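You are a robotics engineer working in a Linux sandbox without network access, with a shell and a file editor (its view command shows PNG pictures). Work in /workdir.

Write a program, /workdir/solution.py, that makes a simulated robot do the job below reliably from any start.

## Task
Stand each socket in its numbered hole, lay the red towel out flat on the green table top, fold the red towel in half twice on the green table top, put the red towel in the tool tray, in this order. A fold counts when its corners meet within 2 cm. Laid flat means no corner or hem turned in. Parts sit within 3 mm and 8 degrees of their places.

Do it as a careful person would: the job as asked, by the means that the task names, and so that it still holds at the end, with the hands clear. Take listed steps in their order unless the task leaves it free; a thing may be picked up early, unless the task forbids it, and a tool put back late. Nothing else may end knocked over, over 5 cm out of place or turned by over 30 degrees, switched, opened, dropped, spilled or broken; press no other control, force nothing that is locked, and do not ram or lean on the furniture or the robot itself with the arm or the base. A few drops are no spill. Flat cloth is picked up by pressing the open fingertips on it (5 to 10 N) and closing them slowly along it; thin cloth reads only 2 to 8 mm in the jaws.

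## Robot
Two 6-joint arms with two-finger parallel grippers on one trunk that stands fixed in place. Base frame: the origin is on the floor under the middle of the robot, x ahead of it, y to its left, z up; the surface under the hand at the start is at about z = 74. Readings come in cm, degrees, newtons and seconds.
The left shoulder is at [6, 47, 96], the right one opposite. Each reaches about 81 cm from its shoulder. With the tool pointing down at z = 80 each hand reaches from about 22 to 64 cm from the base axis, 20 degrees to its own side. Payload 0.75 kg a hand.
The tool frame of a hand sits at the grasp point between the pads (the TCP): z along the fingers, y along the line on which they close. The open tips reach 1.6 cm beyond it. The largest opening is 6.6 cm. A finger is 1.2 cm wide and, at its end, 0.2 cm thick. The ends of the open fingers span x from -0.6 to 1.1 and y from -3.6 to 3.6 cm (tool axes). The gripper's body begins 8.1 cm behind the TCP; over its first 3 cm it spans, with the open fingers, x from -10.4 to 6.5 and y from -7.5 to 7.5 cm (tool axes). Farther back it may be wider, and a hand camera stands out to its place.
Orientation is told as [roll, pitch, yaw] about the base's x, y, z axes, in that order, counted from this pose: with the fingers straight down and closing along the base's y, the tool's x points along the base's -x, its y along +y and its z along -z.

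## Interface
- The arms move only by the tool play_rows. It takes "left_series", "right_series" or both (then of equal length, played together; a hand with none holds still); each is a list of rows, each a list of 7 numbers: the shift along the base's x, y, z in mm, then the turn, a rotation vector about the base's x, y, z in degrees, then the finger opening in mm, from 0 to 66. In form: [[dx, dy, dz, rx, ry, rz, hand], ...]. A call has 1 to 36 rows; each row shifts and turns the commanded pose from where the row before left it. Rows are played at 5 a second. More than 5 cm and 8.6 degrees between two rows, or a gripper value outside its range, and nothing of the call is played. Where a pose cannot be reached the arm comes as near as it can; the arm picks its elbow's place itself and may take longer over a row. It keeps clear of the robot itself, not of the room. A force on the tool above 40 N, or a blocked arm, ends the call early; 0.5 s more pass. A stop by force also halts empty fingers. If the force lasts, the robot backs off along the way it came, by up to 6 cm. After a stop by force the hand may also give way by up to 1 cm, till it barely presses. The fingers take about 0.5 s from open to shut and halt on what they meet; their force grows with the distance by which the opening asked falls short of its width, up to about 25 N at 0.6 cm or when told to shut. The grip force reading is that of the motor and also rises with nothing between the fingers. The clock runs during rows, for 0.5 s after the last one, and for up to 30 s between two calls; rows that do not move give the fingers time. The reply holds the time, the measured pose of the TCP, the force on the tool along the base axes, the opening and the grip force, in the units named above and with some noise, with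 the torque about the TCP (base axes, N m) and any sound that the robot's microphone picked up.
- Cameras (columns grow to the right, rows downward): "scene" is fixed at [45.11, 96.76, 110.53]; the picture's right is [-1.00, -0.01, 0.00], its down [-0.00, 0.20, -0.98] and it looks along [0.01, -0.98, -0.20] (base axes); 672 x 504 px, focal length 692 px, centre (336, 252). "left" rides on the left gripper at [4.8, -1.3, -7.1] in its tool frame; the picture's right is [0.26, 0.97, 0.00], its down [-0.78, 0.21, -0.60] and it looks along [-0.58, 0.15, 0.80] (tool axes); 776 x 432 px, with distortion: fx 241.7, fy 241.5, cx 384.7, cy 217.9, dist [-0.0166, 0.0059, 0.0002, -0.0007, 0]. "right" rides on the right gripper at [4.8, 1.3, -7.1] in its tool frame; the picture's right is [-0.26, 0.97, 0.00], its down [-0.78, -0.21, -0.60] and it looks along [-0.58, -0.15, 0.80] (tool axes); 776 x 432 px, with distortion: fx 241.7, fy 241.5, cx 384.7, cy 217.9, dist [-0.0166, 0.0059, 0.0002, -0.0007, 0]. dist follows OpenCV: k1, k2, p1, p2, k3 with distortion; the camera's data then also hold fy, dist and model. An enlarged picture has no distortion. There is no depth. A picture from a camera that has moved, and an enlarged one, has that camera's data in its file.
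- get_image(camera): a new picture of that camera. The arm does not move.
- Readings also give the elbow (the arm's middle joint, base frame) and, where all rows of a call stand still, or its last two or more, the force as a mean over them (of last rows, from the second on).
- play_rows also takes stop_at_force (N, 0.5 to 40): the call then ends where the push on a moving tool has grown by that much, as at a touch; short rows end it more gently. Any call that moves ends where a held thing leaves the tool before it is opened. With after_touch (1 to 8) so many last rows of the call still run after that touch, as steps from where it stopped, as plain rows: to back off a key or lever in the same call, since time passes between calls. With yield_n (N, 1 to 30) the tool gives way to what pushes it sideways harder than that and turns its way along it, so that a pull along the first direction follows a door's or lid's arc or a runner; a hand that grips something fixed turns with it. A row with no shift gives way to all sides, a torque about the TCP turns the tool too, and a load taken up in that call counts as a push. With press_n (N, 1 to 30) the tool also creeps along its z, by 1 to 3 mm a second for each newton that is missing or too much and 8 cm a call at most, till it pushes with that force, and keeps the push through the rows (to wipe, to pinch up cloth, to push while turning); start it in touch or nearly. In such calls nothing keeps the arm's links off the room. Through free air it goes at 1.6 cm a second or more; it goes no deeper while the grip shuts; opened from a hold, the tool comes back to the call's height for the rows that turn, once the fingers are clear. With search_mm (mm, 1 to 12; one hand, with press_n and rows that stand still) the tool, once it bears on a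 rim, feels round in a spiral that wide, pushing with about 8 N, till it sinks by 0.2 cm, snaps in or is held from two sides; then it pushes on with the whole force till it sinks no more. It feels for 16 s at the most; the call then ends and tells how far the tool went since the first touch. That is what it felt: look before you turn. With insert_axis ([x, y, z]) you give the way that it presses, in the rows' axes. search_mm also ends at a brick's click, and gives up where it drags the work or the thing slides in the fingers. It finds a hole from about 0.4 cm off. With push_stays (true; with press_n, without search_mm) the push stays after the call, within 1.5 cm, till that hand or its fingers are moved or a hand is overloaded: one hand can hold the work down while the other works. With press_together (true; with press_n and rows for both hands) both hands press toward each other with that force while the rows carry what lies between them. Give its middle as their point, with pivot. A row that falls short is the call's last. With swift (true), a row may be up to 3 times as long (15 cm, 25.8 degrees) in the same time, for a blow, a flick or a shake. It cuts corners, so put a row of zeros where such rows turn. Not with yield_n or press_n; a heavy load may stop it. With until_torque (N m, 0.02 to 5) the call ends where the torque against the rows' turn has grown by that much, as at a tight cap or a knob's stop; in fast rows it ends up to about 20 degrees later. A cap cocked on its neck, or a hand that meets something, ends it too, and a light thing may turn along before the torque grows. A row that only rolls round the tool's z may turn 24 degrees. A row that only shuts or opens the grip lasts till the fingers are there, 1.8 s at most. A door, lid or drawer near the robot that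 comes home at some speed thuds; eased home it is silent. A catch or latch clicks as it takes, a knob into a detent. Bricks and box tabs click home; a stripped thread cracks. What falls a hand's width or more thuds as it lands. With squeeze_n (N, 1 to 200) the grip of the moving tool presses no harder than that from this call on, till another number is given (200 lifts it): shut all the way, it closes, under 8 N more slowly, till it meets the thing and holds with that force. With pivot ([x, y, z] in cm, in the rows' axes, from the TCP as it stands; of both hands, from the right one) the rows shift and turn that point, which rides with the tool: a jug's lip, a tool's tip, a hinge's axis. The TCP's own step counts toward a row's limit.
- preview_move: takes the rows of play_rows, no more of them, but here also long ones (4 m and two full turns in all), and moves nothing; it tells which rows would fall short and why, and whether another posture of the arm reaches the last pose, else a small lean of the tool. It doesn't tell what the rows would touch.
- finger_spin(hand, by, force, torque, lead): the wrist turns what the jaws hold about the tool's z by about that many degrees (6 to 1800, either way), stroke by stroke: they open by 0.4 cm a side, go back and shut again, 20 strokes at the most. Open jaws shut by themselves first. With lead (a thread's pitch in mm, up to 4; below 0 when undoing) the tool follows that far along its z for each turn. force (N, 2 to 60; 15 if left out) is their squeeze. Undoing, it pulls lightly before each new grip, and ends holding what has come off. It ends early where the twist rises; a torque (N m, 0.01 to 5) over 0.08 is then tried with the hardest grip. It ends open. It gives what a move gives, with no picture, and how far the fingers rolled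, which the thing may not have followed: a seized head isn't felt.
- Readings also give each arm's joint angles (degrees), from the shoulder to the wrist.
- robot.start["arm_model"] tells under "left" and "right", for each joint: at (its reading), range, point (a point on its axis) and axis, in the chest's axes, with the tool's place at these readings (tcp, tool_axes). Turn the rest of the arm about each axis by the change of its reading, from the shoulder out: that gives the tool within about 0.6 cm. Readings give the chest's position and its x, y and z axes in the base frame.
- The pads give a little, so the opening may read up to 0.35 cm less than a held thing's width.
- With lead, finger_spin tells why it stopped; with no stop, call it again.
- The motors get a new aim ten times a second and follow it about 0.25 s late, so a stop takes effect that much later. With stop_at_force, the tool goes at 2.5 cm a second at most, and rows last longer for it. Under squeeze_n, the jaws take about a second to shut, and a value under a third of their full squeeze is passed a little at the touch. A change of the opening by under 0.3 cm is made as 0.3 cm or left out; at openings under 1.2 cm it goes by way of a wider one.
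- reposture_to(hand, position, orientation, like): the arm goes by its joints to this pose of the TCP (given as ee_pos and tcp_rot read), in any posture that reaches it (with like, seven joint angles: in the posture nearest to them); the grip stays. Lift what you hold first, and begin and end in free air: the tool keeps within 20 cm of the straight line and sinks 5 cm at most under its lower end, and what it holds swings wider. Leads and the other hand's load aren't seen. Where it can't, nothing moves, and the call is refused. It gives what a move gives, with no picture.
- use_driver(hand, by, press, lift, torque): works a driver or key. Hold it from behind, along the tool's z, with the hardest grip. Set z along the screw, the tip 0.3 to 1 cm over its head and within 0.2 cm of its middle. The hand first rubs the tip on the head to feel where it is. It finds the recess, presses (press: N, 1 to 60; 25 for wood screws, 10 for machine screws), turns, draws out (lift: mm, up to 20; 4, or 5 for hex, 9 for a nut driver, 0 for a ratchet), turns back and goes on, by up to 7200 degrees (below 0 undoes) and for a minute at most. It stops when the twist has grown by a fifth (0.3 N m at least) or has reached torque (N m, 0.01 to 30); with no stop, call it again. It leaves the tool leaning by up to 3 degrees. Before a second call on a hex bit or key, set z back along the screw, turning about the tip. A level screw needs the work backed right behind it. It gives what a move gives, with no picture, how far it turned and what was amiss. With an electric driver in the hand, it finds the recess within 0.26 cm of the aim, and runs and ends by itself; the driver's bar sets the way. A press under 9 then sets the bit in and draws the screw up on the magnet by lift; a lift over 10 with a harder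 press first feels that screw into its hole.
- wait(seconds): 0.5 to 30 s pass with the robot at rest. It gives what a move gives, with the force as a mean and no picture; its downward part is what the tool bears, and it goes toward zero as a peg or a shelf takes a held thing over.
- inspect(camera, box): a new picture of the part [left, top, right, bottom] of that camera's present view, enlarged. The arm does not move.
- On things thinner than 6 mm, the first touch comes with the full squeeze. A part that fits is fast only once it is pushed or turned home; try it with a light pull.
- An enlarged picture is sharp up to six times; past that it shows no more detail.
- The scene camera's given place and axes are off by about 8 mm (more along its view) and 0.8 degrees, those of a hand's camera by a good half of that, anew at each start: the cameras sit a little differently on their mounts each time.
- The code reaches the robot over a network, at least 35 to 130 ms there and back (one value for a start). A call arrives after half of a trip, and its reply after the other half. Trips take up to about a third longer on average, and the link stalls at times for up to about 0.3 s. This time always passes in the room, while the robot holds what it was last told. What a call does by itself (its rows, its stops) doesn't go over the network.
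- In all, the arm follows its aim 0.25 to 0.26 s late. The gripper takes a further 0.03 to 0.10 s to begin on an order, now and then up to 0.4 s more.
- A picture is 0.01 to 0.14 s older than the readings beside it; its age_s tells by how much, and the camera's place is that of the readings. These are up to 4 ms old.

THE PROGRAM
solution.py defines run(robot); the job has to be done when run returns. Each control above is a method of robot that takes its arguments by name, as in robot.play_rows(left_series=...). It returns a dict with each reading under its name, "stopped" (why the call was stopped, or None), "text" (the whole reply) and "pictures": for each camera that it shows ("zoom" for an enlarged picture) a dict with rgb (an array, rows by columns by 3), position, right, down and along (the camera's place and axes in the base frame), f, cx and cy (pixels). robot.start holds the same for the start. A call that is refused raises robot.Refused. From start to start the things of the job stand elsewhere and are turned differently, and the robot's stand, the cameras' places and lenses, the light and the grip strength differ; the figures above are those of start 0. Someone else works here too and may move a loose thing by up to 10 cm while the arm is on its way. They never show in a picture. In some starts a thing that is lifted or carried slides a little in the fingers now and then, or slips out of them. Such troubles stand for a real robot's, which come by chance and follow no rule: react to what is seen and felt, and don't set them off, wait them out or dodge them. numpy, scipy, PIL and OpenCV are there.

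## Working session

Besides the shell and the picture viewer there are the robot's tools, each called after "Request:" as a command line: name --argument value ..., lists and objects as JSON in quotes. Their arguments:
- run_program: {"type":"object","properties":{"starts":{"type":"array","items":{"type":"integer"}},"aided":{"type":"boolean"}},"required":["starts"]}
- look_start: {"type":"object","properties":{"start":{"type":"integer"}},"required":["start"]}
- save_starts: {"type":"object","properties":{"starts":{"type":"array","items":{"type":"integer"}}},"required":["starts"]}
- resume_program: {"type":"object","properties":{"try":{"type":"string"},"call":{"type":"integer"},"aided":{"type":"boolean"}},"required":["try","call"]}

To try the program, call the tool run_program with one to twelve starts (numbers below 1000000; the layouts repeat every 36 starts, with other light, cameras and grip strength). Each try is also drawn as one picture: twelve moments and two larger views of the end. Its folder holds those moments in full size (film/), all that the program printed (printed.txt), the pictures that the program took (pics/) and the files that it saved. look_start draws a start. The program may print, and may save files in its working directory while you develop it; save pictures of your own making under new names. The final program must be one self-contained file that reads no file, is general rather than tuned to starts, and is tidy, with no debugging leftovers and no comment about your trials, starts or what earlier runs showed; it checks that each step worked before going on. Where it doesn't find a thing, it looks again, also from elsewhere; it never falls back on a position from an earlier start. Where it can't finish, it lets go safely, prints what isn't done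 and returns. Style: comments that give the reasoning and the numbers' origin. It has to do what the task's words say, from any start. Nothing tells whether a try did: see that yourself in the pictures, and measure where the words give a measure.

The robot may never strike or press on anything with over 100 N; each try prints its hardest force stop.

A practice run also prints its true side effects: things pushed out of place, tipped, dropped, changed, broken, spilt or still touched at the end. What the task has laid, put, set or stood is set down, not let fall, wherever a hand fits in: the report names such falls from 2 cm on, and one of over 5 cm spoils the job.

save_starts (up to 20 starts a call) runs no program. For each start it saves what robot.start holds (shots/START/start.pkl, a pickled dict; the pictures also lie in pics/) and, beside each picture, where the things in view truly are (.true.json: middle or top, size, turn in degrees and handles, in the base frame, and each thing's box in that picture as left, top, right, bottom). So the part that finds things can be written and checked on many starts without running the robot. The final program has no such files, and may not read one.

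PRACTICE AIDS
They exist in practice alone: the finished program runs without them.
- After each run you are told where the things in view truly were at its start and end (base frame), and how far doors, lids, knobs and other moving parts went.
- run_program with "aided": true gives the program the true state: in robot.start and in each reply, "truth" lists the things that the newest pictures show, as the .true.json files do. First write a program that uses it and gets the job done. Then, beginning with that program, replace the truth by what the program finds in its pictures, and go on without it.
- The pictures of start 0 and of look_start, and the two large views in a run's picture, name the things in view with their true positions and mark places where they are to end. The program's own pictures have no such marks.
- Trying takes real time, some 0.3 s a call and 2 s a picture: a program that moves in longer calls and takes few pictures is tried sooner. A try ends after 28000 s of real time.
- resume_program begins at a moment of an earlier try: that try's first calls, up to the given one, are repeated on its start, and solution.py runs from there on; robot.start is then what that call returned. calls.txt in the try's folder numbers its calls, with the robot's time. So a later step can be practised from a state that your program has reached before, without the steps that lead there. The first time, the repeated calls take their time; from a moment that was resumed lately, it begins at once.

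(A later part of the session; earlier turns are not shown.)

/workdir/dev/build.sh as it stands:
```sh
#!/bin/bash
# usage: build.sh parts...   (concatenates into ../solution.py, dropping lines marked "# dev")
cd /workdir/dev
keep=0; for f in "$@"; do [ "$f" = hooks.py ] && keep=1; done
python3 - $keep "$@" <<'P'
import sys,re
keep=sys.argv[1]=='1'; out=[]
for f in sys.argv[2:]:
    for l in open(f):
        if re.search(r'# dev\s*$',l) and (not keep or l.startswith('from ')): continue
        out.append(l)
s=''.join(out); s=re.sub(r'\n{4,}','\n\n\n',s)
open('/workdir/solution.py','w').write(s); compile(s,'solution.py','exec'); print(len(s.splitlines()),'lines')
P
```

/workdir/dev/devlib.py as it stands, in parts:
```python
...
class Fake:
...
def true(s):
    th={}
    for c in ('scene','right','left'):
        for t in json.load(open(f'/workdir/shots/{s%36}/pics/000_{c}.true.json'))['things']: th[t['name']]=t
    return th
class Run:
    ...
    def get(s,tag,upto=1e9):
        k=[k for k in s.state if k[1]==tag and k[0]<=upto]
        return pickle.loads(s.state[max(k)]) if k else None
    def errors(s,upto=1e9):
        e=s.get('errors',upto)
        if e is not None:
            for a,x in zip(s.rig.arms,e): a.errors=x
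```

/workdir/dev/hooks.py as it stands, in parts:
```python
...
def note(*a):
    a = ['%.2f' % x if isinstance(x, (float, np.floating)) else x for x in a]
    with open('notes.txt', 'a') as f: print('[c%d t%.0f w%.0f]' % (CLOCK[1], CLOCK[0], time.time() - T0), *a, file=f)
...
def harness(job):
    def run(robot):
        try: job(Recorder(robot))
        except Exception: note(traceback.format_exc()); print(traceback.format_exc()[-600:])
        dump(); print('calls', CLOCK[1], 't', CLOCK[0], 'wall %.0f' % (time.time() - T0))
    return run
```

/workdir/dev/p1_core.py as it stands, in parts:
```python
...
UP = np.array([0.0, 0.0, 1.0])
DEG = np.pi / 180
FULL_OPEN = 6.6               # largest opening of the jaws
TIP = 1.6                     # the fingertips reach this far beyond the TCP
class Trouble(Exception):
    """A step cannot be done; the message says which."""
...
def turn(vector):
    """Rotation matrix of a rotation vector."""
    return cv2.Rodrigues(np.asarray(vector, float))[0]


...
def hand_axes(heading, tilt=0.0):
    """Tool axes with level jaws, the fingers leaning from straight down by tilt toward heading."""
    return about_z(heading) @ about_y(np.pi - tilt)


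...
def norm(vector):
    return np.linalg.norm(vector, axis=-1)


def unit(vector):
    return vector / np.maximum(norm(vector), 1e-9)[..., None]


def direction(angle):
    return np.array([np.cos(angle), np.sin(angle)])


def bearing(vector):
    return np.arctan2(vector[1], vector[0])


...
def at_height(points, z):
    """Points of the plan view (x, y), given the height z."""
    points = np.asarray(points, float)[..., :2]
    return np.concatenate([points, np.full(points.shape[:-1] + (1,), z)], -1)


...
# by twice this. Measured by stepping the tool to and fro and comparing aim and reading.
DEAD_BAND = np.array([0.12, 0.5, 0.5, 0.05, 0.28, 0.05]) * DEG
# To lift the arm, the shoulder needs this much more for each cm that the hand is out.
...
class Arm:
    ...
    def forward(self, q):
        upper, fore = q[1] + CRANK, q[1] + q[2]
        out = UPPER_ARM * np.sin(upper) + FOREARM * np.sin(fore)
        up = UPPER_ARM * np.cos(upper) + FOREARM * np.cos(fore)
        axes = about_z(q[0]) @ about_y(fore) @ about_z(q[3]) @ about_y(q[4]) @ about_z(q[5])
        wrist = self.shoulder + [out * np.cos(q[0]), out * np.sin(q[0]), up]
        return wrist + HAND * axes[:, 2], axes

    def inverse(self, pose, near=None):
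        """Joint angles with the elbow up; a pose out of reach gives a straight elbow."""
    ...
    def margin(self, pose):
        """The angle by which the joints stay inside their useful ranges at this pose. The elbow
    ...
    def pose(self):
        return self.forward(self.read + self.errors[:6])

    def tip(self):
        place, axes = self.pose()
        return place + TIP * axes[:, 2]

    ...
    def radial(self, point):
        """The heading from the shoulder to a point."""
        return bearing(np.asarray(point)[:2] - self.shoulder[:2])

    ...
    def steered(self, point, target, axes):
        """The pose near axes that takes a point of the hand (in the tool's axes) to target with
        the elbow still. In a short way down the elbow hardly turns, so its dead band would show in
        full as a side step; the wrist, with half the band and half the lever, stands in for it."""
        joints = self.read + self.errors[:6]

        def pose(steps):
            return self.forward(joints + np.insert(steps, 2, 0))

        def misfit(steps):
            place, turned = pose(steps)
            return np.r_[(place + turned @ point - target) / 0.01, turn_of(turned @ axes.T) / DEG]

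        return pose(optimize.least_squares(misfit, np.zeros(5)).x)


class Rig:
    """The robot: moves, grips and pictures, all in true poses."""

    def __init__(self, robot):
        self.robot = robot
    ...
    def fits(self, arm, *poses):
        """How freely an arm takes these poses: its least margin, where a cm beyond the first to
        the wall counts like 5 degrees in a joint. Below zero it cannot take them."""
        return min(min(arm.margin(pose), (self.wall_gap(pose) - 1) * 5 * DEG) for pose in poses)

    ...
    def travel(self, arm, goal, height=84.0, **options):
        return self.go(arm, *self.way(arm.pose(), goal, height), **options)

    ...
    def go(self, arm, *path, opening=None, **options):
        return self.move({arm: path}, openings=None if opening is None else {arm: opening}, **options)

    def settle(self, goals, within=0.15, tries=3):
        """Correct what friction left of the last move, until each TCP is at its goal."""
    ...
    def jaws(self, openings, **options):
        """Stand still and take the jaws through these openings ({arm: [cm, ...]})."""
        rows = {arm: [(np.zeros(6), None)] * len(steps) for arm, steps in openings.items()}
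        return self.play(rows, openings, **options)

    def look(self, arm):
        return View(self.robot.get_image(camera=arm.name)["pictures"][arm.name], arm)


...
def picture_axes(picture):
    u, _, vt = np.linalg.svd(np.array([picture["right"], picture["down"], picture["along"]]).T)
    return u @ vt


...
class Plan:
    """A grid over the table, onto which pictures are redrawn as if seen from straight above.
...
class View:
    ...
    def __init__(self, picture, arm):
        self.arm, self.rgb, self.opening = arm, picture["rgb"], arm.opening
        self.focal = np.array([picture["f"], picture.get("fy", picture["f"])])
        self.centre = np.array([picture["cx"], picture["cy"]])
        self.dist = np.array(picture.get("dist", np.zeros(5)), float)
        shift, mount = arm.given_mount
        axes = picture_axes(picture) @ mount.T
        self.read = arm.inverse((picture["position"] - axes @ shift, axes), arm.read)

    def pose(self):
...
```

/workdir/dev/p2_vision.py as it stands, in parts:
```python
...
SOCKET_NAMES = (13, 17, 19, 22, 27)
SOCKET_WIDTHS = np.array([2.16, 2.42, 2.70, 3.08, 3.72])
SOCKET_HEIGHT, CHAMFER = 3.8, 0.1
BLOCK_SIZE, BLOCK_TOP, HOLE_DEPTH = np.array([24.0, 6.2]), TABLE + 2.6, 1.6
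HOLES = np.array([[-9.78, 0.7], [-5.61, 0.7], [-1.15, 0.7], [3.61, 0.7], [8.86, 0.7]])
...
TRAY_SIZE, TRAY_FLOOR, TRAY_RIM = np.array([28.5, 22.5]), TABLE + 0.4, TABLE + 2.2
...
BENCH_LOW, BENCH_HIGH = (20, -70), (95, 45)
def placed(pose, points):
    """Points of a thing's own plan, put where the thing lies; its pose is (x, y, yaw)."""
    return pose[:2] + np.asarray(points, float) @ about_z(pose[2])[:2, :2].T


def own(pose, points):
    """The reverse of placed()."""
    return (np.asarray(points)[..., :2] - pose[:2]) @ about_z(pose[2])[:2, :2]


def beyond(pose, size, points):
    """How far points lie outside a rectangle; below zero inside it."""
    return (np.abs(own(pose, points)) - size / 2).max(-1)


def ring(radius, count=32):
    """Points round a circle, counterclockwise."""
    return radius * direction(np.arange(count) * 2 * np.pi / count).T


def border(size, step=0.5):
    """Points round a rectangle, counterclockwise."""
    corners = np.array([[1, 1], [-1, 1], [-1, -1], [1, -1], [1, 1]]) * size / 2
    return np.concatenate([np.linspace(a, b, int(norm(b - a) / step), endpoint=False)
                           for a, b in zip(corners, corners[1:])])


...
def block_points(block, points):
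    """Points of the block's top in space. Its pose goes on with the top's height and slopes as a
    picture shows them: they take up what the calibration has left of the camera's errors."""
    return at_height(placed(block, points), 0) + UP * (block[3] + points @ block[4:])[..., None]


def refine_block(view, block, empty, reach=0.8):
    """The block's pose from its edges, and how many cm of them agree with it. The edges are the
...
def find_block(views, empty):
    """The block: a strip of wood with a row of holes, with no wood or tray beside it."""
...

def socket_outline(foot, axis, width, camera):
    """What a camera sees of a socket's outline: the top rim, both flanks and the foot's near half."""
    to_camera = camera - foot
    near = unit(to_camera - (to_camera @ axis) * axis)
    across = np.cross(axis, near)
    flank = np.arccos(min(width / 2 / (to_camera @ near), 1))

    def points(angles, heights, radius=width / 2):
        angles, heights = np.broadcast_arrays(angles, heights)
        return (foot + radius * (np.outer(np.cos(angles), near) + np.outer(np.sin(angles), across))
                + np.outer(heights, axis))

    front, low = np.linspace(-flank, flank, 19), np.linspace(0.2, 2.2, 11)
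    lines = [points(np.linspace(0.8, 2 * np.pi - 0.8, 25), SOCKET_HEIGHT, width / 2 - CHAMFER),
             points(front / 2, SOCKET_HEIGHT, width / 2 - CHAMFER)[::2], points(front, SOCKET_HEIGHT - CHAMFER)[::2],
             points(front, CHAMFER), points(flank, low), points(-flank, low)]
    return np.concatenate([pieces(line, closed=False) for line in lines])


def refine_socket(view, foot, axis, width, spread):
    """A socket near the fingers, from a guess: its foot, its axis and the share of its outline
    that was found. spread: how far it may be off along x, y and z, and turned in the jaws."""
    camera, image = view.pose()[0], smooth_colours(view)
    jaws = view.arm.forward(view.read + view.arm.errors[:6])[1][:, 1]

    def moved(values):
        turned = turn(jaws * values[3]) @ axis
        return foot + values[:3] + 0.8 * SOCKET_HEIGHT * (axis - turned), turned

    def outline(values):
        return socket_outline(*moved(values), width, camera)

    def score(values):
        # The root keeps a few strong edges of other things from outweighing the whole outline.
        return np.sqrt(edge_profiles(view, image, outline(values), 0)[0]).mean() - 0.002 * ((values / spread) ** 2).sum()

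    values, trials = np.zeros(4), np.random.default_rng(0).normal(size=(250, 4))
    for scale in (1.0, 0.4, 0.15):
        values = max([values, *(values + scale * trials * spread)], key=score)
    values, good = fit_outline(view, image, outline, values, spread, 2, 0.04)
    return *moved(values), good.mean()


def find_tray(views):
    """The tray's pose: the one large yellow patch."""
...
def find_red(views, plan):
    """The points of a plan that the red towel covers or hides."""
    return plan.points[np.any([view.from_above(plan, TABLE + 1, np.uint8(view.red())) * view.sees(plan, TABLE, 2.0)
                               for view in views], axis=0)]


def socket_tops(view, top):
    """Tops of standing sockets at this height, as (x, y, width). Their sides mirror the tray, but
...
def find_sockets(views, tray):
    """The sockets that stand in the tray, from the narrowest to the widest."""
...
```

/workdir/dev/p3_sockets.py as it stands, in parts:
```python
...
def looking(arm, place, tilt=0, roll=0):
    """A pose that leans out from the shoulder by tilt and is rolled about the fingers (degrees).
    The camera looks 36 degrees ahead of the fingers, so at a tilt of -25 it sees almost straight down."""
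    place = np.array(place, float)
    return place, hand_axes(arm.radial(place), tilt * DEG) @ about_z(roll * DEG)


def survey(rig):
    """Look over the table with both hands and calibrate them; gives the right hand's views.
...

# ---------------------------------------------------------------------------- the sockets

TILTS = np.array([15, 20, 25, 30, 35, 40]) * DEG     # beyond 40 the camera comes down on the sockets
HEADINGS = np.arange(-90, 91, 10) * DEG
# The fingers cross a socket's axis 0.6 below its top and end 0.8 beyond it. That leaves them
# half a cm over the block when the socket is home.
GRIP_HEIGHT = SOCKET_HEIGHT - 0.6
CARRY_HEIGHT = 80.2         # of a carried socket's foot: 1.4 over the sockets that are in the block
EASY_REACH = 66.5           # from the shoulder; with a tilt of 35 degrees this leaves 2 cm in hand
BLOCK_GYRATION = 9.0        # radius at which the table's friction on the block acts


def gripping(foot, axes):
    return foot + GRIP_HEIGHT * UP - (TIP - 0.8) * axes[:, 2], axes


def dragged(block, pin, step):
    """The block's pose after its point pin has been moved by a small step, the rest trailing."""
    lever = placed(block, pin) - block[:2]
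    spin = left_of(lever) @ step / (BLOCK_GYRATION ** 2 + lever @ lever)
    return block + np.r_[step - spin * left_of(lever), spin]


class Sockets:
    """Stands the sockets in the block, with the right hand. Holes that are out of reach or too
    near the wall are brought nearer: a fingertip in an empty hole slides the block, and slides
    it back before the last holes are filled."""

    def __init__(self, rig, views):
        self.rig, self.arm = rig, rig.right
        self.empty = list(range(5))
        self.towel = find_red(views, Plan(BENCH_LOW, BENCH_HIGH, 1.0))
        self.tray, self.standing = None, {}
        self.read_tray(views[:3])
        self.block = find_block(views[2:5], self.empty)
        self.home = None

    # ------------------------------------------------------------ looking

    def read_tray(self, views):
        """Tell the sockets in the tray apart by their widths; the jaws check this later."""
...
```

View /workdir/v/a.jpg

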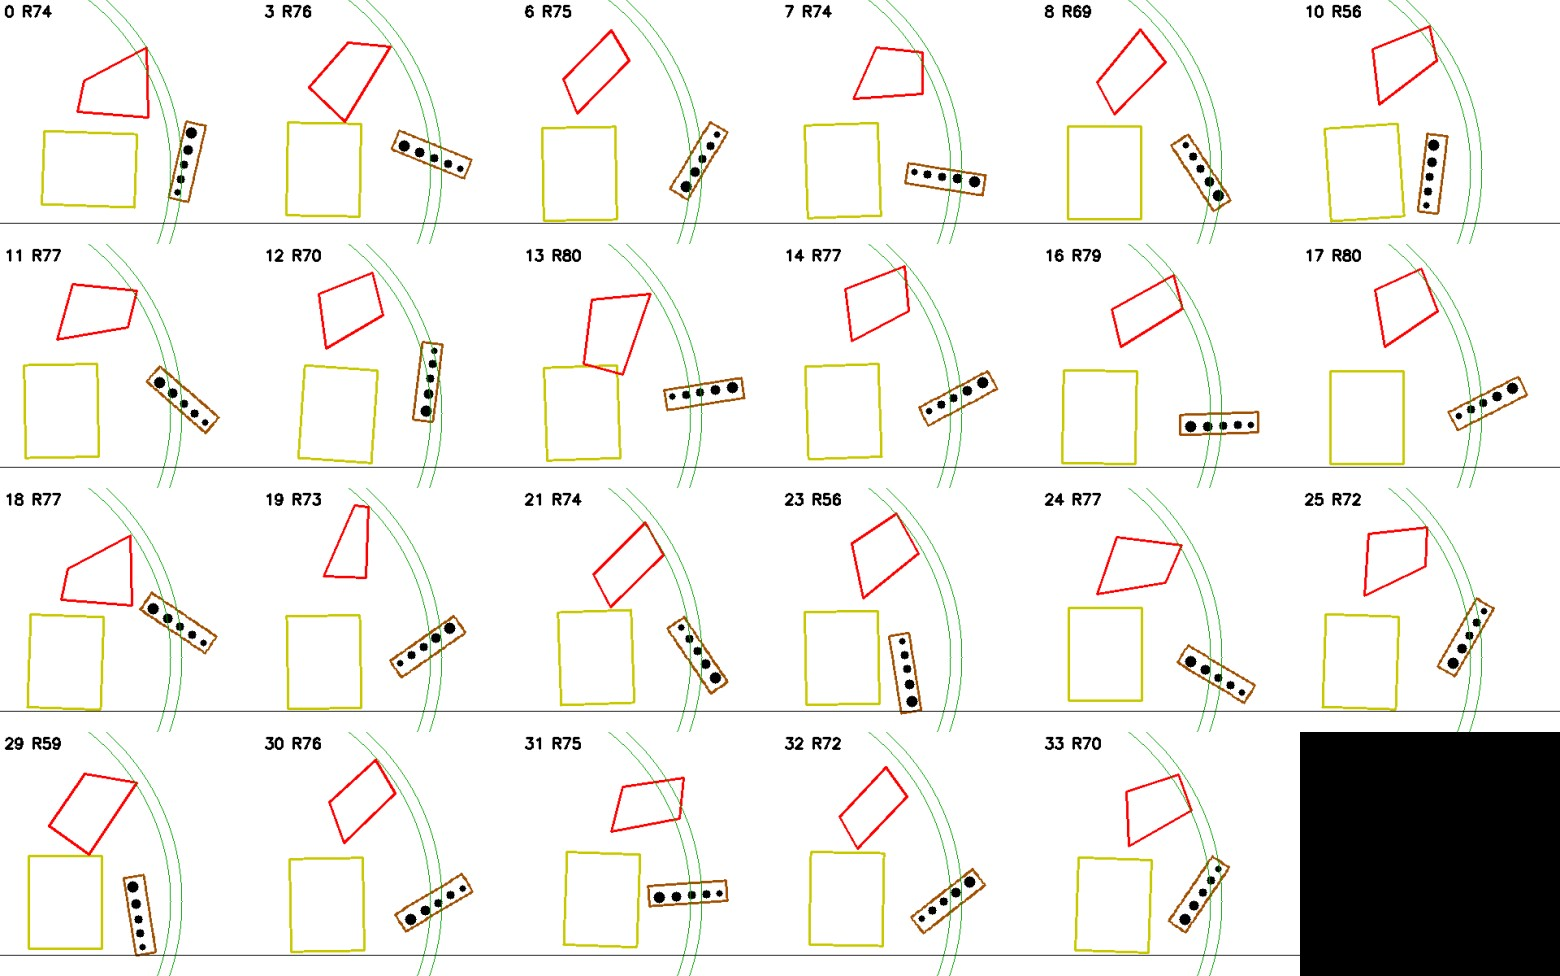

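```bash
cd /workdir/dev; python3 - <<'P'
import re
s=open('p1_core.py').read()
s=s.replace("DEAD_BAND = np.array([0.12, 0.5, 0.5, 0.05, 0.28, 0.05]) * DEG","DEAD_BAND = np.array([0.12, 0.5, 0.45, 0.05, 0.12, 0.05]) * DEG")
s=s.replace('''        shift, mount = arm.given_mount
        axes = picture_axes(picture) @ mount.T
        self.read = arm.inverse((picture["position"] - axes @ shift, axes), arm.read)
''','''        self.read = arm.read
''')
s=s.replace('''        return pose(optimize.least_squares(misfit, np.zeros(5)).x)
''','''        return pose(optimize.least_squares(misfit, np.zeros(5)).x)

    def dipped(self, depth):
        """The pose that lies depth lower by a turn of the shoulder alone."""
        out = norm(self.pose()[0][:2] - self.shoulder[:2])
        return self.forward(self.read + self.errors[:6] + [0, depth / out, 0, 0, 0, 0])
''')
open('p1_core.py','w').write(s)

s=open('p3_sockets.py').read()
head=s[:s.index('# ---------------------------------------------------------------------------- the sockets')]
body='''# ---------------------------------------------------------------------------- the sockets

TILTS = np.array([15, 20, 25, 30, 35, 40]) * DEG     # beyond 40 the camera comes down on the sockets
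HEADINGS = np.arange(-90, 91, 10) * DEG
# The fingers cross a socket's axis 0.6 below its top and end 0.8 beyond it. That leaves them
# half a cm over the block when the socket is home.
GRIP_HEIGHT = SOCKET_HEIGHT - 0.6
CARRY_HEIGHT = 81.2         # of a carried socket's foot: the arm may sag by 1.8, and sockets reach to 78.8
EASY_REACH = 66.5           # from the shoulder; with a tilt of 35 degrees this leaves 4 cm in hand
# Where to aim in turn, outward and sideways from a hole's middle. Chamfer and play catch a socket
# within 0.15, and a picture tells distance worse than direction.
HOLE_AIMS = [(0, 0), (-0.13, 0), (0.13, 0), (0, 0.12), (0, -0.12), (-0.26, 0), (0.26, 0), (0, 0)]


def gripping(foot, axes):
    return foot + GRIP_HEIGHT * UP - (TIP - 0.8) * axes[:, 2], axes


def hooking(place, axes, depth=1.2):
    """The pose with the shut fingertips this deep in a hole, through the middle of its mouth."""
    return at_height(place, BLOCK_TOP) + (depth / -axes[2, 2] - TIP) * axes[:, 2], axes


class Sockets:
    """Stands the sockets in the block, with the right hand. Holes that are out of reach or too
    near the wall are brought nearer: the fingertips, shut in an empty hole, slide the block, and
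    slide it back before the last holes are filled."""

    def __init__(self, rig, views):
        self.rig, self.arm = rig, rig.right
        self.empty = list(range(5))
        self.towel = find_red(views, Plan(BENCH_LOW, BENCH_HIGH, 1.0))
        self.tray, self.standing = None, {}
        self.read_tray(views[:3])
        self.block = find_block(views[2:5], self.empty)
        self.home = None            # where the block is to end
        self.grip = None            # the held socket's foot and axis, in the tool's axes

    # ------------------------------------------------------------ looking

    def read_tray(self, views):
        """Tell the sockets in the tray apart by their widths; the jaws check this later."""
        tray = find_tray(views)
        self.tray = self.tray if tray is None else tray
        found = [] if self.tray is None else find_sockets(views, self.tray)
        cost = np.array([[(circle[2] + 0.12 - SOCKET_WIDTHS[i]) ** 2 for circle in found] for i in self.empty])
        self.standing = {self.empty[row]: at_height(found[column], TRAY_FLOOR)
                         for row, column in zip(*optimize.linear_sum_assignment(cost))}
        note('tray', self.tray, 'standing', self.standing, 'found', *found)  # dev

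    def look_from(self, stops):
        views = []
        for place, tilt, roll in stops:
            place = at_height(np.maximum(place[:2], [30, self.rig.wall + 13]), place[2])
            self.rig.travel(self.arm, looking(self.arm, place, tilt, roll), rest=2,
                            opening=FULL_OPEN if self.grip is None else None)
            views.append(self.rig.look(self.arm))
        return views

    def look_at_tray(self):
        middle = np.array([42, -47]) if self.tray is None else self.tray[:2]
        self.read_tray(self.look_from([(at_height(middle + shift, 93), tilt, roll) for shift, tilt, roll in
                                       (((6, 2), -25, 0), ((-2, 4), -15, -25), ((9, -3), -20, 20))]))

    def look_at_block(self):
        """Find the block anew: from just short of where it should be, then from farther off. If
        someone has moved it, its home has moved with it."""
        middle = np.array([68, -45]) if self.block is None else self.block[:2]
        out = middle - self.arm.shoulder[:2]
        near = self.arm.shoulder[:2] + unit(out) * min(norm(out) - 7, 61)
        views = []
        for stops in ([(at_height(near, 90), 15, 0)],
                      [(at_height(near + [-5, 7], 93), 0, -20), (at_height(near + [-5, -7], 93), 0, 20)],
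                      [((52, -22, 93), 0, -30), ((50, -48, 96), -15, 0)]):
            views += self.look_from(stops)
            block = find_block(views, self.empty)
            if block is not None:
                self.block = block
                return
        raise Trouble("the socket block was not found")

    def follow_block(self):
        """Find a block that is not where it was left. Someone has moved it, and so its home."""
        before = self.block
        self.look_at_block()
        if norm(self.block[:2] - before[:2]) > 2:
            self.home = self.home + self.block[:2] - before[:2]

    # ------------------------------------------------------------ what the arm can reach

    def headings(self, foot, tilt):
        """The headings at which a socket standing here can be held and lifted, the best first."""
        def ease(heading):
            axes = hand_axes(heading, tilt)
            return self.rig.fits(self.arm, gripping(foot, axes), gripping(at_height(foot, CARRY_HEIGHT), axes))

        eases = {heading: ease(heading) for heading in HEADINGS}
        return sorted((heading for heading in HEADINGS if eases[heading] > 0),
                      key=lambda heading: 0.05 * abs(heading - self.arm.radial(foot)) - min(eases[heading], 8 * DEG))

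    def seat(self, index, shift=0):
        return at_height(placed(self.block, HOLES[index]) + shift, BLOCK_TOP - HOLE_DEPTH)

    def reaches(self, index, shift=0, tilts=TILTS[:-1]):
        return any(self.headings(self.seat(index, shift), tilt) for tilt in tilts[::-1])

    def choose_grip(self, foot, seat):
        """Axes for picking up and for setting down. They share their tilt, so the socket arrives
        upright; the least tilt that will do gives the camera the best view of the hole."""
        for tilt in TILTS:
            for there, here in itertools.product(self.headings(seat, tilt)[:3], self.headings(foot, tilt)):
                start, goal = (gripping(at_height(place, CARRY_HEIGHT), hand_axes(heading, tilt))
                               for place, heading in ((foot, here), (seat, there)))
                if min(self.arm.margin(pose) for pose in self.rig.way(start, goal, 0)) > 0:
                    return start[1], goal[1]
        return None

    # ------------------------------------------------------------ sliding the block

    def clearance(self, shift):
        """The gaps that the shifted block leaves: to wall or towel, and to the tray."""
        block = self.block + np.r_[shift, np.zeros(4)]
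        edge = placed(block, border(BLOCK_SIZE, 2.0))
        return (min(edge[:, 1].min() - self.rig.wall, beyond(block, BLOCK_SIZE, self.towel).min(initial=9) + 1.5),
                beyond(self.tray, TRAY_SIZE, edge).min())

    def fetching_shift(self, holes):
        """The shift that brings these holes within easy reach. The block stays off wall and towel;
        only where it must, it nudges the tray, by no more than 3 of the 5 cm that are allowed."""
        least, best = min(1.0, self.clearance(np.zeros(2))[0] - 0.05), (np.inf, None)
        for step in ring(1.0, 24):
            for shift in np.arange(17)[:, None] * step:
                gap, tray_gap = self.clearance(shift)
                if gap < least or tray_gap < -3:
                    break
                places = placed(self.block, HOLES[holes]) + shift
                far = norm(places - self.arm.shoulder[:2]).max() - EASY_REACH
                cost = (max(far, 0) + 2 * max(far - 3, 0) + max(self.rig.wall + 8 - places[:, 1].min(), 0)
                        + 1.5 * max(1.5 - tray_gap, 0) + 0.1 * norm(shift))
                best = min(best, (cost, shift), key=lambda choice: choice[0])
        return best[1]

    def hook_path(self, index, shift):
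        """Places and axes for sliding the block by a hole, each with the least tilt that reaches."""
        places = placed(self.block, HOLES[index]) + np.linspace(0, 1, 2 + int(norm(shift) / 5))[:, None] * shift
        for swing in np.array([0, -20, -40]) * DEG:
            heading = self.arm.radial(places[0]) + swing
            axes = [next((hand_axes(heading, tilt) for tilt in np.r_[TILTS, 45 * DEG] if self.rig.fits(
                self.arm, *[hooking(place, hand_axes(heading, tilt), depth) for depth in (1.2, -3.5)]) > 0), None)
                for place in places]
            if all(each is not None for each in axes):
                return places, axes
        return None

    def slide_block(self, shift):
        """Slide the block, and look where it has got to. The fingers wedge in the hole, so the block
        hardly turns; still, a hole on the line of the slide and ahead of the middle is best."""
        rig, arm = self.rig, self.arm

        def lever(index):
            along, across = own(np.r_[self.block[:2], bearing(shift)], placed(self.block, HOLES[index]))
            return abs(across) - 0.3 * along

        for index in sorted(self.empty, key=lever):
            path = self.hook_path(index, shift)
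            if path is not None:
                break
        else:
            return False
        places, axes = path
        note('slide', index, shift, 'from', self.block, 'tilts', [int(np.arccos(-a[2, 2]) / DEG + .5) for a in axes])  # dev
        rig.travel(arm, hooking(places[0], axes[0], -3.5), opening=0.0, rest=1)
        seen, length = refine_block(rig.look(arm), self.block, self.empty)
        note('slide look', seen, length)  # dev
        if length < 8:
            self.follow_block()
            return True
        places = places + placed(seen, HOLES[index]) - places[0]
        rig.go(arm, hooking(places[0], axes[0], -1.0), speed=6)
        rig.go(arm, hooking(places[0], axes[0]), speed=3)
        note('hooked', arm.tip(), hooking(places[0], axes[0])[0] - arm.pose()[0])  # dev
        if arm.tip()[2] < seen[3] - 0.5:
            for place, turned in zip(places[1:], axes[1:]):
                rig.go(arm, hooking(place, turned), speed=5)
                note('slid', arm.tip(), hooking(place, turned)[0] - arm.pose()[0], arm.force)  # dev
            self.block = seen + np.r_[shift, np.zeros(4)]
        self.withdraw(5)
        self.look_at_block()
        note('slid to', self.block)  # dev
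        return True

    def slide_home(self):
        """Slide the block back as far as its empty holes stay within reach."""
        way = self.home - self.block[:2]
        for share in np.arange(1, 0, -0.05):
            if norm(share * way) < 1.5:
                return False
            if all(self.reaches(index, share * way) for index in self.empty) and self.slide_block(share * way):
                return True

    def withdraw(self, distance):
        place, axes = self.arm.pose()
        self.rig.go(self.arm, (place + distance * unit(UP - axes[:, 2]), axes), speed=8)

    # ------------------------------------------------------------ one socket

    def holding(self, index):
        """The pads give, so the jaws read a mm less than the socket's width."""
        return abs(self.arm.opening + 0.1 - SOCKET_WIDTHS[index]) < 0.3

    def held(self):
        place, axes = self.arm.pose()
        return place + axes @ self.grip[0], axes @ self.grip[1]

    def note_grip(self, foot, axis):
        place, axes = self.arm.pose()
        self.grip = axes.T @ (foot - place), axes.T @ axis

    def close_on(self, index, foot, axis):
        """Shut the jaws on a socket and measure how it sits in them."""
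        self.rig.jaws({self.arm: [0.0, 0.0]})
        place, axes = self.arm.pose()
        # Shutting has drawn the socket to the middle between the jaws.
        foot = foot - axes[:, 1] * ((foot + GRIP_HEIGHT * axis - place) @ axes[:, 1])
        foot, axis, share = refine_socket(self.rig.look(self.arm), foot, axis, SOCKET_WIDTHS[index],
                                          np.array([0.12, 0.12, 0.04, 0.008]))
        self.note_grip(foot, axis)
        note('in hand', self.arm.opening, *self.grip, share)  # dev

    def let_go(self, index):
        self.rig.jaws({self.arm: [SOCKET_WIDTHS[index] + 1.4] * 2})
        self.grip = None

    def pick(self, index, axes):
        """Grip a socket and lift it; True if it is in the hand then."""
        rig, arm, width = self.rig, self.arm, SOCKET_WIDTHS[index]
        foot = self.standing.pop(index)
        rig.travel(arm, gripping(foot + 4.5 * UP, axes), opening=width + 2.6, rest=1)
        tops = [top for top in socket_tops(rig.look(arm), foot[2] + SOCKET_HEIGHT) if norm(top[:2] - foot[:2]) < 1.5]
        note('pick', index, foot, 'seen', *tops)  # dev
        if not tops:
            return False
        foot = at_height(tops[0], foot[2])
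        rig.go(arm, gripping(foot + 1.5 * UP, axes), speed=8)
        rig.go(arm, gripping(foot, axes), speed=4)
        rig.settle({arm: gripping(foot, axes)}, within=0.3, tries=2)
        foot, _, share = refine_socket(rig.look(arm), foot, UP, width, np.array([0.25, 0.25, 0.08, 1e-3]))
        note('at socket', arm.pose()[0] - gripping(foot, axes)[0], share)  # dev
        self.close_on(index, foot, UP)
        gripped = int(np.abs(SOCKET_WIDTHS - 0.1 - arm.opening).argmin())
        if gripped != index or not self.holding(index):
            if self.holding(gripped) and gripped in self.standing:
                self.standing[index], self.standing[gripped] = self.standing[gripped], foot
            self.let_go(max(index, gripped))
            self.withdraw(4)
            return False
        place, turned = arm.pose()
        rig.go(arm, (place + (CARRY_HEIGHT - foot[2]) * UP, turned), speed=10)
        return self.holding(index)

    def check_grip(self, view, index):
        """Measure the socket in the hand again; widely, if the picture shows that it has slid."""
        same, slid = (refine_socket(view, *self.held(), SOCKET_WIDTHS[index], np.array(spread))
                      for spread in ([0.05, 0.05, 0.05, 0.008], [0.3, 0.3, 0.4, 0.1]))
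        note('check grip', same[0] - self.held()[0], same[2], slid[0] - self.held()[0], slid[1], slid[2])  # dev
        self.note_grip(*(slid if slid[2] > same[2] + 0.08 else same)[:2])

    def from_hole(self, index):
        return self.held()[0] - block_points(self.block, HOLES[index])

    def over_hole(self, index, axes, height):
        """The pose near axes that holds the socket upright, its foot this high over its hole."""
        axes = turn(np.cross(axes @ self.grip[1], UP)) @ axes
        return block_points(self.block, HOLES[index]) + height * UP - axes @ self.grip[0], axes

    def steer(self, index, offset, **options):
        """Take the socket's foot to this offset from the mouth of its hole."""
        axes = self.over_hole(index, self.arm.pose()[1], 0)[1]
        target = block_points(self.block, HOLES[index]) + offset
        self.rig.go(self.arm, self.arm.steered(self.grip[0], target, axes), speed=3, **options)
        note('steer', offset, self.from_hole(index), self.arm.force)  # dev

    def enter(self, index, aim):
        """Line the socket up just over its hole and dip it in; True if it has entered.
        The dip is the shoulder's alone: it is on its way down already, so no dead band shows, and
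        a socket that lands on the rim stays there, pressed with a few newtons."""
        arm = self.arm
        out = unit(at_height(self.held()[0] - arm.shoulder, 0))
        lean = (arm.shoulder[2] - BLOCK_TOP) / norm(self.held()[0][:2] - arm.shoulder[:2])

        def on_arc(height):
            return (aim[0] + lean * height) * out + aim[1] * np.cross(UP, out) + height * UP

        for height in (0.9, 0.5, 0.4, 0.35, 0.3):
            now = self.from_hole(index)
            if now[2] > max(height, 0.5) + 0.15 or norm(now - on_arc(now[2])) > 0.05:
                self.steer(index, on_arc(min(height, now[2] - 0.05)))
        self.rig.go(arm, arm.dipped(self.from_hole(index)[2] + 0.85), speed=2, rest=1)
        note('dip', aim, self.from_hole(index), arm.force)  # dev
        return self.from_hole(index)[2] < -0.35

    def push_home(self, index):
        """Lower an entered socket until it sinks no more, let go and look; True if it is seated."""
        for _ in range(3):
            before = self.from_hole(index)
            self.steer(index, np.r_[before[:2], -HOLE_DEPTH - 0.4], rest=1)
            if self.from_hole(index)[2] < max(0.3 - HOLE_DEPTH, before[2] - 9) or self.from_hole(index)[2] > before[2] - 0.1:
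                break
        if self.from_hole(index)[2] > 0.7 - HOLE_DEPTH:
            return False
        foot, axis = self.held()
        self.let_go(index)
        view = self.rig.look(self.arm)
        seat = at_height(foot, self.block[3] - HOLE_DEPTH)
        down, up = (refine_socket(view, *guess, SOCKET_WIDTHS[index], np.array([0.1, 0.1, 0.1, 0.02]), hidden=HOLE_DEPTH)
                    for guess in ((seat, UP), (foot, axis)))
        foot, axis, _ = up if up[2] > down[2] + 0.1 else down
        note('seated', down[0] - seat, down[2], up[0] - seat, up[1], up[2])  # dev
        if foot[2] < seat[2] + 0.4:
            return True
        self.close_on(index, foot, axis)
        return False

    def insert(self, index, axes):
        """Bring the held socket over its hole and lower it in; True once it is seated.
        Socket and hole are measured in the same picture, so the arm's own errors drop out."""
        rig, arm = self.rig, self.arm
        height = CARRY_HEIGHT - BLOCK_TOP
        rig.travel(arm, self.over_hole(index, axes, height), height=0)
        for aim in HOLE_AIMS:
            if not self.holding(index):
                return False
            if self.from_hole(index)[2] > 3:
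                rig.go(arm, self.over_hole(index, axes, 2.4), speed=8, rest=1)
            view = rig.look(arm)
            self.check_grip(view, index)
            block, length = refine_block(view, np.r_[self.block[:3], self.level], self.empty)
            note('over hole', block, length)  # dev
            if length < 9:
                self.follow_block()
                if not self.reaches(index, tilts=TILTS):
                    return False
                rig.travel(arm, self.over_hole(index, axes, height), height=0)
                continue
            self.block = block
            note('foot', self.from_hole(index))  # dev
            if norm(self.from_hole(index)[:2]) > 0.7:
                rig.go(arm, self.over_hole(index, axes, 1.8), speed=5)
                note('again', self.from_hole(index))  # dev
            if self.enter(index, aim) and self.push_home(index):
                return True
            place, turned = arm.pose()
            rig.go(arm, (place + (1.6 - self.from_hole(index)[2]) * UP, turned), speed=4, rest=1)
        return False

    def place(self, index):
        grips = self.choose_grip(self.standing[index], self.seat(index))
        note('PLACE', index, grips and [int(np.arccos(-a[2, 2]) / DEG + .5) for a in grips], grips and [int(bearing(a[:, 2]) / DEG) for a in grips], 'R', norm(self.seat(index)[:2] - self.arm.shoulder[:2]))  # dev
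        if grips is None:
            raise Trouble("no grip takes the %d socket to its hole" % SOCKET_NAMES[index])
        foot, self.level = self.standing[index], self.block[3]
        if self.pick(index, grips[0]) and self.insert(index, grips[1]):
            self.empty.remove(index)
        elif self.grip is not None and self.holding(index):
            self.put_back(index, foot, grips[0])
        else:
            note('LOST', index, TRUTH.get(['thirteen', 'seventeen', 'nineteen', 'twenty-two', 'twenty-seven'][index] + ' millimetre socket'))  # dev
            self.grip = None
            return
        self.withdraw(4.5)

    def put_back(self, index, foot, axes):
        """Stand the held socket where it was taken from."""
        axes = turn(np.cross(axes @ self.grip[1], UP)) @ axes
        place = foot - axes @ self.grip[0]
        self.rig.travel(self.arm, (place + 2.5 * UP, axes), height=place[2] + CARRY_HEIGHT - foot[2])
        self.rig.go(self.arm, (place - 0.2 * UP, axes), speed=3, rest=1)
        self.standing[index] = at_height(self.held()[0], foot[2])
        self.let_go(index)

    def run(self):
        if self.block is None:
            self.look_at_block()
        self.home = self.block[:2]
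        slides = looks = 0
        for _ in range(30):
            if not self.empty:
                return
            # Farthest first, so that no socket stands between the camera and the next hole.
            order = sorted(self.empty, key=lambda i: -norm(self.seat(i)[:2] - self.arm.shoulder[:2]))
            # The last hole stays empty for sliding the block back.
            awkward = [i for i in order if not self.reaches(i, self.home - self.block[:2])][:len(order) - 1]
            wanted = awkward or order
            if slides < 8 and not awkward and norm(self.home - self.block[:2]) > 2.5 and self.slide_home():
                slides += 1
            elif slides < 8 and not self.reaches(wanted[0]) and self.fetch(wanted):
                slides += 1
            elif wanted[0] in self.standing:
                self.place(wanted[0])
            elif looks < 4:
                self.look_at_tray()
                looks += 1
            else:
                raise Trouble("socket not found")

    def fetch(self, holes):
        shift = self.fetching_shift(holes)
        return norm(shift) > 0.5 and self.slide_block(shift)
'''
open('p3_sockets.py','w').write(head+body)

s=open('p2_vision.py').read()
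s=s.replace('''def socket_outline(foot, axis, width, camera):
    """What a camera sees of a socket's outline: the top rim, both flanks and the foot's near half."""''','''def socket_outline(foot, axis, width, camera, hidden):
    """What a camera sees of a socket's outline: the top rim, both flanks and the foot's near half,
    unless a hole hides so much of its height."""''')
s=s.replace('''np.linspace(0.2, 2.2, 11)''','''np.linspace(hidden + 0.2, 2.4, 11)''')
s=s.replace('''             points(front, CHAMFER), points(flank, low), points(-flank, low)]
''','''             points(flank, low), points(-flank, low)] + ([] if hidden else [points(front, CHAMFER)])
''')
s=s.replace("def refine_socket(view, foot, axis, width, spread):","def refine_socket(view, foot, axis, width, spread, hidden=0):")
s=s.replace("socket_outline(*moved(values), width, camera)","socket_outline(*moved(values), width, camera, hidden)")
open('p2_vision.py','w').write(s)
P
cat > e5.py <<'P'
from p3_sockets import *  # dev
from hooks import *  # dev

def job(robot):
    rig = Rig(robot)
    views = survey(rig)
    s = Sockets(rig, views)
    s.run()
    rig.travel(rig.right, looking(rig.right, (50, -35, 92)))
    note('END astray', s.home - s.block[:2])

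run = harness(job)
P
cat > t_plan.py <<'P'
import builtins,time
builtins.note=lambda *a:None; builtins.keep=builtins.note
from devlib import *
from p3_sockets import *
np.set_printoptions(precision=1,suppress=True,linewidth=200)
N=['thirteen','seventeen','nineteen','twenty-two','twenty-seven']
for st in range(36):
    rig=Rig(Fake(start(st))); rig.wall=-63.6; T=true(st); t0=time.time()
    s=Sockets.__new__(Sockets); s.rig=rig; s.arm=rig.right; s.empty=list(range(5))
    b=T['socket block']; s.block=np.r_[b['centre'][:2],b['yaw']*DEG,76.6,0,0]; t=T['tool tray']; s.tray=np.r_[t['centre'][:2],t['yaw']*DEG]
    c=np.array(T['red towel']['corners'])[:,:2]; s.towel=np.concatenate([np.linspace(a,b,15) for a,b in zip(c,np.roll(c,1,0))])
    s.standing={i:at_height(T[n+' millimetre socket']['centre'],TRAY_FLOOR) for i,n in enumerate(N)}
    out=[]
    class Stop(Exception): pass
    def nt(*a):
        if a[0]=='slide': out.append('S%d%s%s'%(a[1],a[2],a[6][::len(a[6])-1])); raise Stop
    builtins.note=nt
    orig=Sockets.slide_block
    def slide(shift):
        try: return orig(s,shift)
        except Stop: s.block=s.block+np.r_[shift,0,0,0,0]; out[-1]+='g%.1f'%s.clearance(np.zeros(2))[1]; return True
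    s.slide_block=slide
    def place(i):
        g=s.choose_grip(s.standing[i],s.seat(i)); s.empty.remove(i)
        out.append('%d:'%i+('NONE' if g is None else 't%.0f'%(np.arccos(-g[0][2,2])/DEG)))
    s.place=place; s.run()
    print(st,' '.join(out),'| %.1f'%norm(s.home-s.block[:2]),'%.0fs'%(time.time()-t0))
P
python3 t_plan.py
```

```text
0 S2[-7.7  2.1][40, 15]g2.6 4:t20 3:t15 S2[ 7.7 -2.1][15, 40]g10.4 2:t35 1:t30 0:t30 | 0.0 0s
1 4:t25 3:t15 2:t15 1:t15 0:t15 | 0.0 0s
2 4:t15 3:t15 2:t15 1:t15 0:t15 | 0.0 0s
3 S2[-10.6  10.6][25, 15]g2.0 0:t20 1:t15 S2[ 10.6 -10.6][15, 25]g9.6 2:t25 3:t15 4:t15 | 0.0 0s
4 0:t30 1:t30 4:t25 2:t25 3:t25 | 0.0 0s
5 4:t20 0:t20 1:t20 3:t20 2:t20 | 0.0 0s
6 S2[-9.  0.][35, 15]g7.5 0:t20 1:t15 S2[9. 0.][15, 35]g16.5 2:t35 3:t25 4:t20 | 0.0 0s
7 S0[-6.8  1.8][15, 15]g1.2 4:t25 S3[ 6.8 -1.8][15, 30]g7.9 3:t30 2:t15 1:t15 0:t15 | 0.0 0s
8 4:t30 3:t20 2:t15 1:t15 0:t15 | 0.0 0s
9 0:t15 1:t15 2:t15 3:t20 4:t15 | 0.0 0s
10 4:t15 3:t20 0:t30 2:t15 1:t15 | 0.0 0s
11 S3[-10.6   2.8][25, 15]g4.5 0:t20 1:t15 S2[10.6 -2.8][15, 40]g15.1 2:t35 3:t25 4:t15 | 0.0 0s
12 0:t35 1:t30 2:t25 3:t20 4:t20 | 0.0 0s
13 S0[-12.6  -3.4][15, 15]g1.6 4:t25 3:t15 S2[12.6  3.4][15, 35]g14.2 2:t30 1:t20 0:t15 | 0.0 0s
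14 S0[-10.4  -6. ][15, 15]g1.4 4:t20 3:t15 S2[10.4  6. ][15, 25]g12.0 2:t25 1:t15 0:t15 | 0.0 0s
15 4:t30 3:t25 2:t20 1:t20 0:t15 | 0.0 0s
16 S4[-12.   0.][15, 15]g1.4 0:t25 1:t15 S2[12.  0.][15, 35]g13.4 2:t35 3:t20 4:t15 | 0.0 0s
17 S0[-12.6  -3.4][15, 15]g1.3 4:t25 3:t20 S2[12.6  3.4][15, 40]g13.9 2:t35 1:t20 0:t15 | 0.0 0s
18 S2[-9.5 -5.5][35, 15]g1.9 0:t25 1:t15 S2[9.5 5.5][15, 35]g11.2 2:t35 3:t20 4:t15 | 0.0 0s
19 S2[-7.  0.][15, 15]g2.0 4:t20 S2[7. 0.][15, 15]g9.0 3:t30 2:t15 1:t15 0:t15 | 0.0 0s
20 4:t30 3:t20 2:t15 1:t30 0:t15 | 0.0 0s
21 S2[-7.7  2.1][30, 15]g3.3 4:t20 S3[ 7.7 -2.1][15, 40]g11.0 3:t35 2:t30 1:t20 0:t15 | 0.0 0s
22 0:t30 1:t25 2:t20 3:t15 4:t15 | 0.0 0s
23 S0[0. 5.][15, 15]g3.4 4:t15 S3[ 0. -5.][15, 15]g3.3 3:t15 2:t15 1:t15 0:t15 | 0.0 0s
24 S4[-9.5  5.5][15, 15]g1.4 0:t25 1:t15 S2[ 9.5 -5.5][15, 30]g11.0 2:t30 3:t15 4:t15 | 0.0 0s
25 S2[-6.  0.][25, 15]g6.4 0:t20 S2[6. 0.][15, 25]g12.4 1:t30 2:t20 3:t20 4:t15 | 0.0 0s
26 0:t20 1:t20 2:t15 3:t15 4:t15 | 0.0 0s
27 4:t25 3:t20 2:t15 1:t15 0:t15 | 0.0 0s
28 4:t20 3:t15 2:t15 1:t15 0:t15 | 0.0 0s
29 S2[1.6 5.8][15, 15]g8.2 0:t15 S2[-1.6 -5.8][15, 15]g6.6 1:t20 2:t15 3:t15 4:t15 | 0.0 0s
30 S2[-8.  0.][30, 15]g1.7 0:t25 1:t15 S2[8. 0.][15, 30]g9.7 2:t30 3:t15 4:t15 | 0.0 0s
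31 S4[-5.8 -1.6][15, 15]g-2.9 0:t30 S1[5.8 1.6][20, 40]g2.8 1:t35 2:t25 3:t15 4:t15 | 0.0 0s
32 S2[-6.  0.][15, 15]g2.7 4:t20 S2[6. 0.][15, 15]g8.7 3:t25 2:t15 1:t15 0:t15 | 0.0 0s
33 0:t30 1:t25 2:t15 3:t15 4:t15 | 0.0 0s
34 4:t25 3:t15 2:t15 1:t15 0:t15 | 0.0 0s
35 4:t25 3:t20 2:t20 0:t20 1:t20 | 0.0 0s
```

```bash
cd /workdir/dev; ./build.sh p1_core.py p2_vision.py p3_sockets.py hooks.py e5.py
```

```text
1293 lines
```

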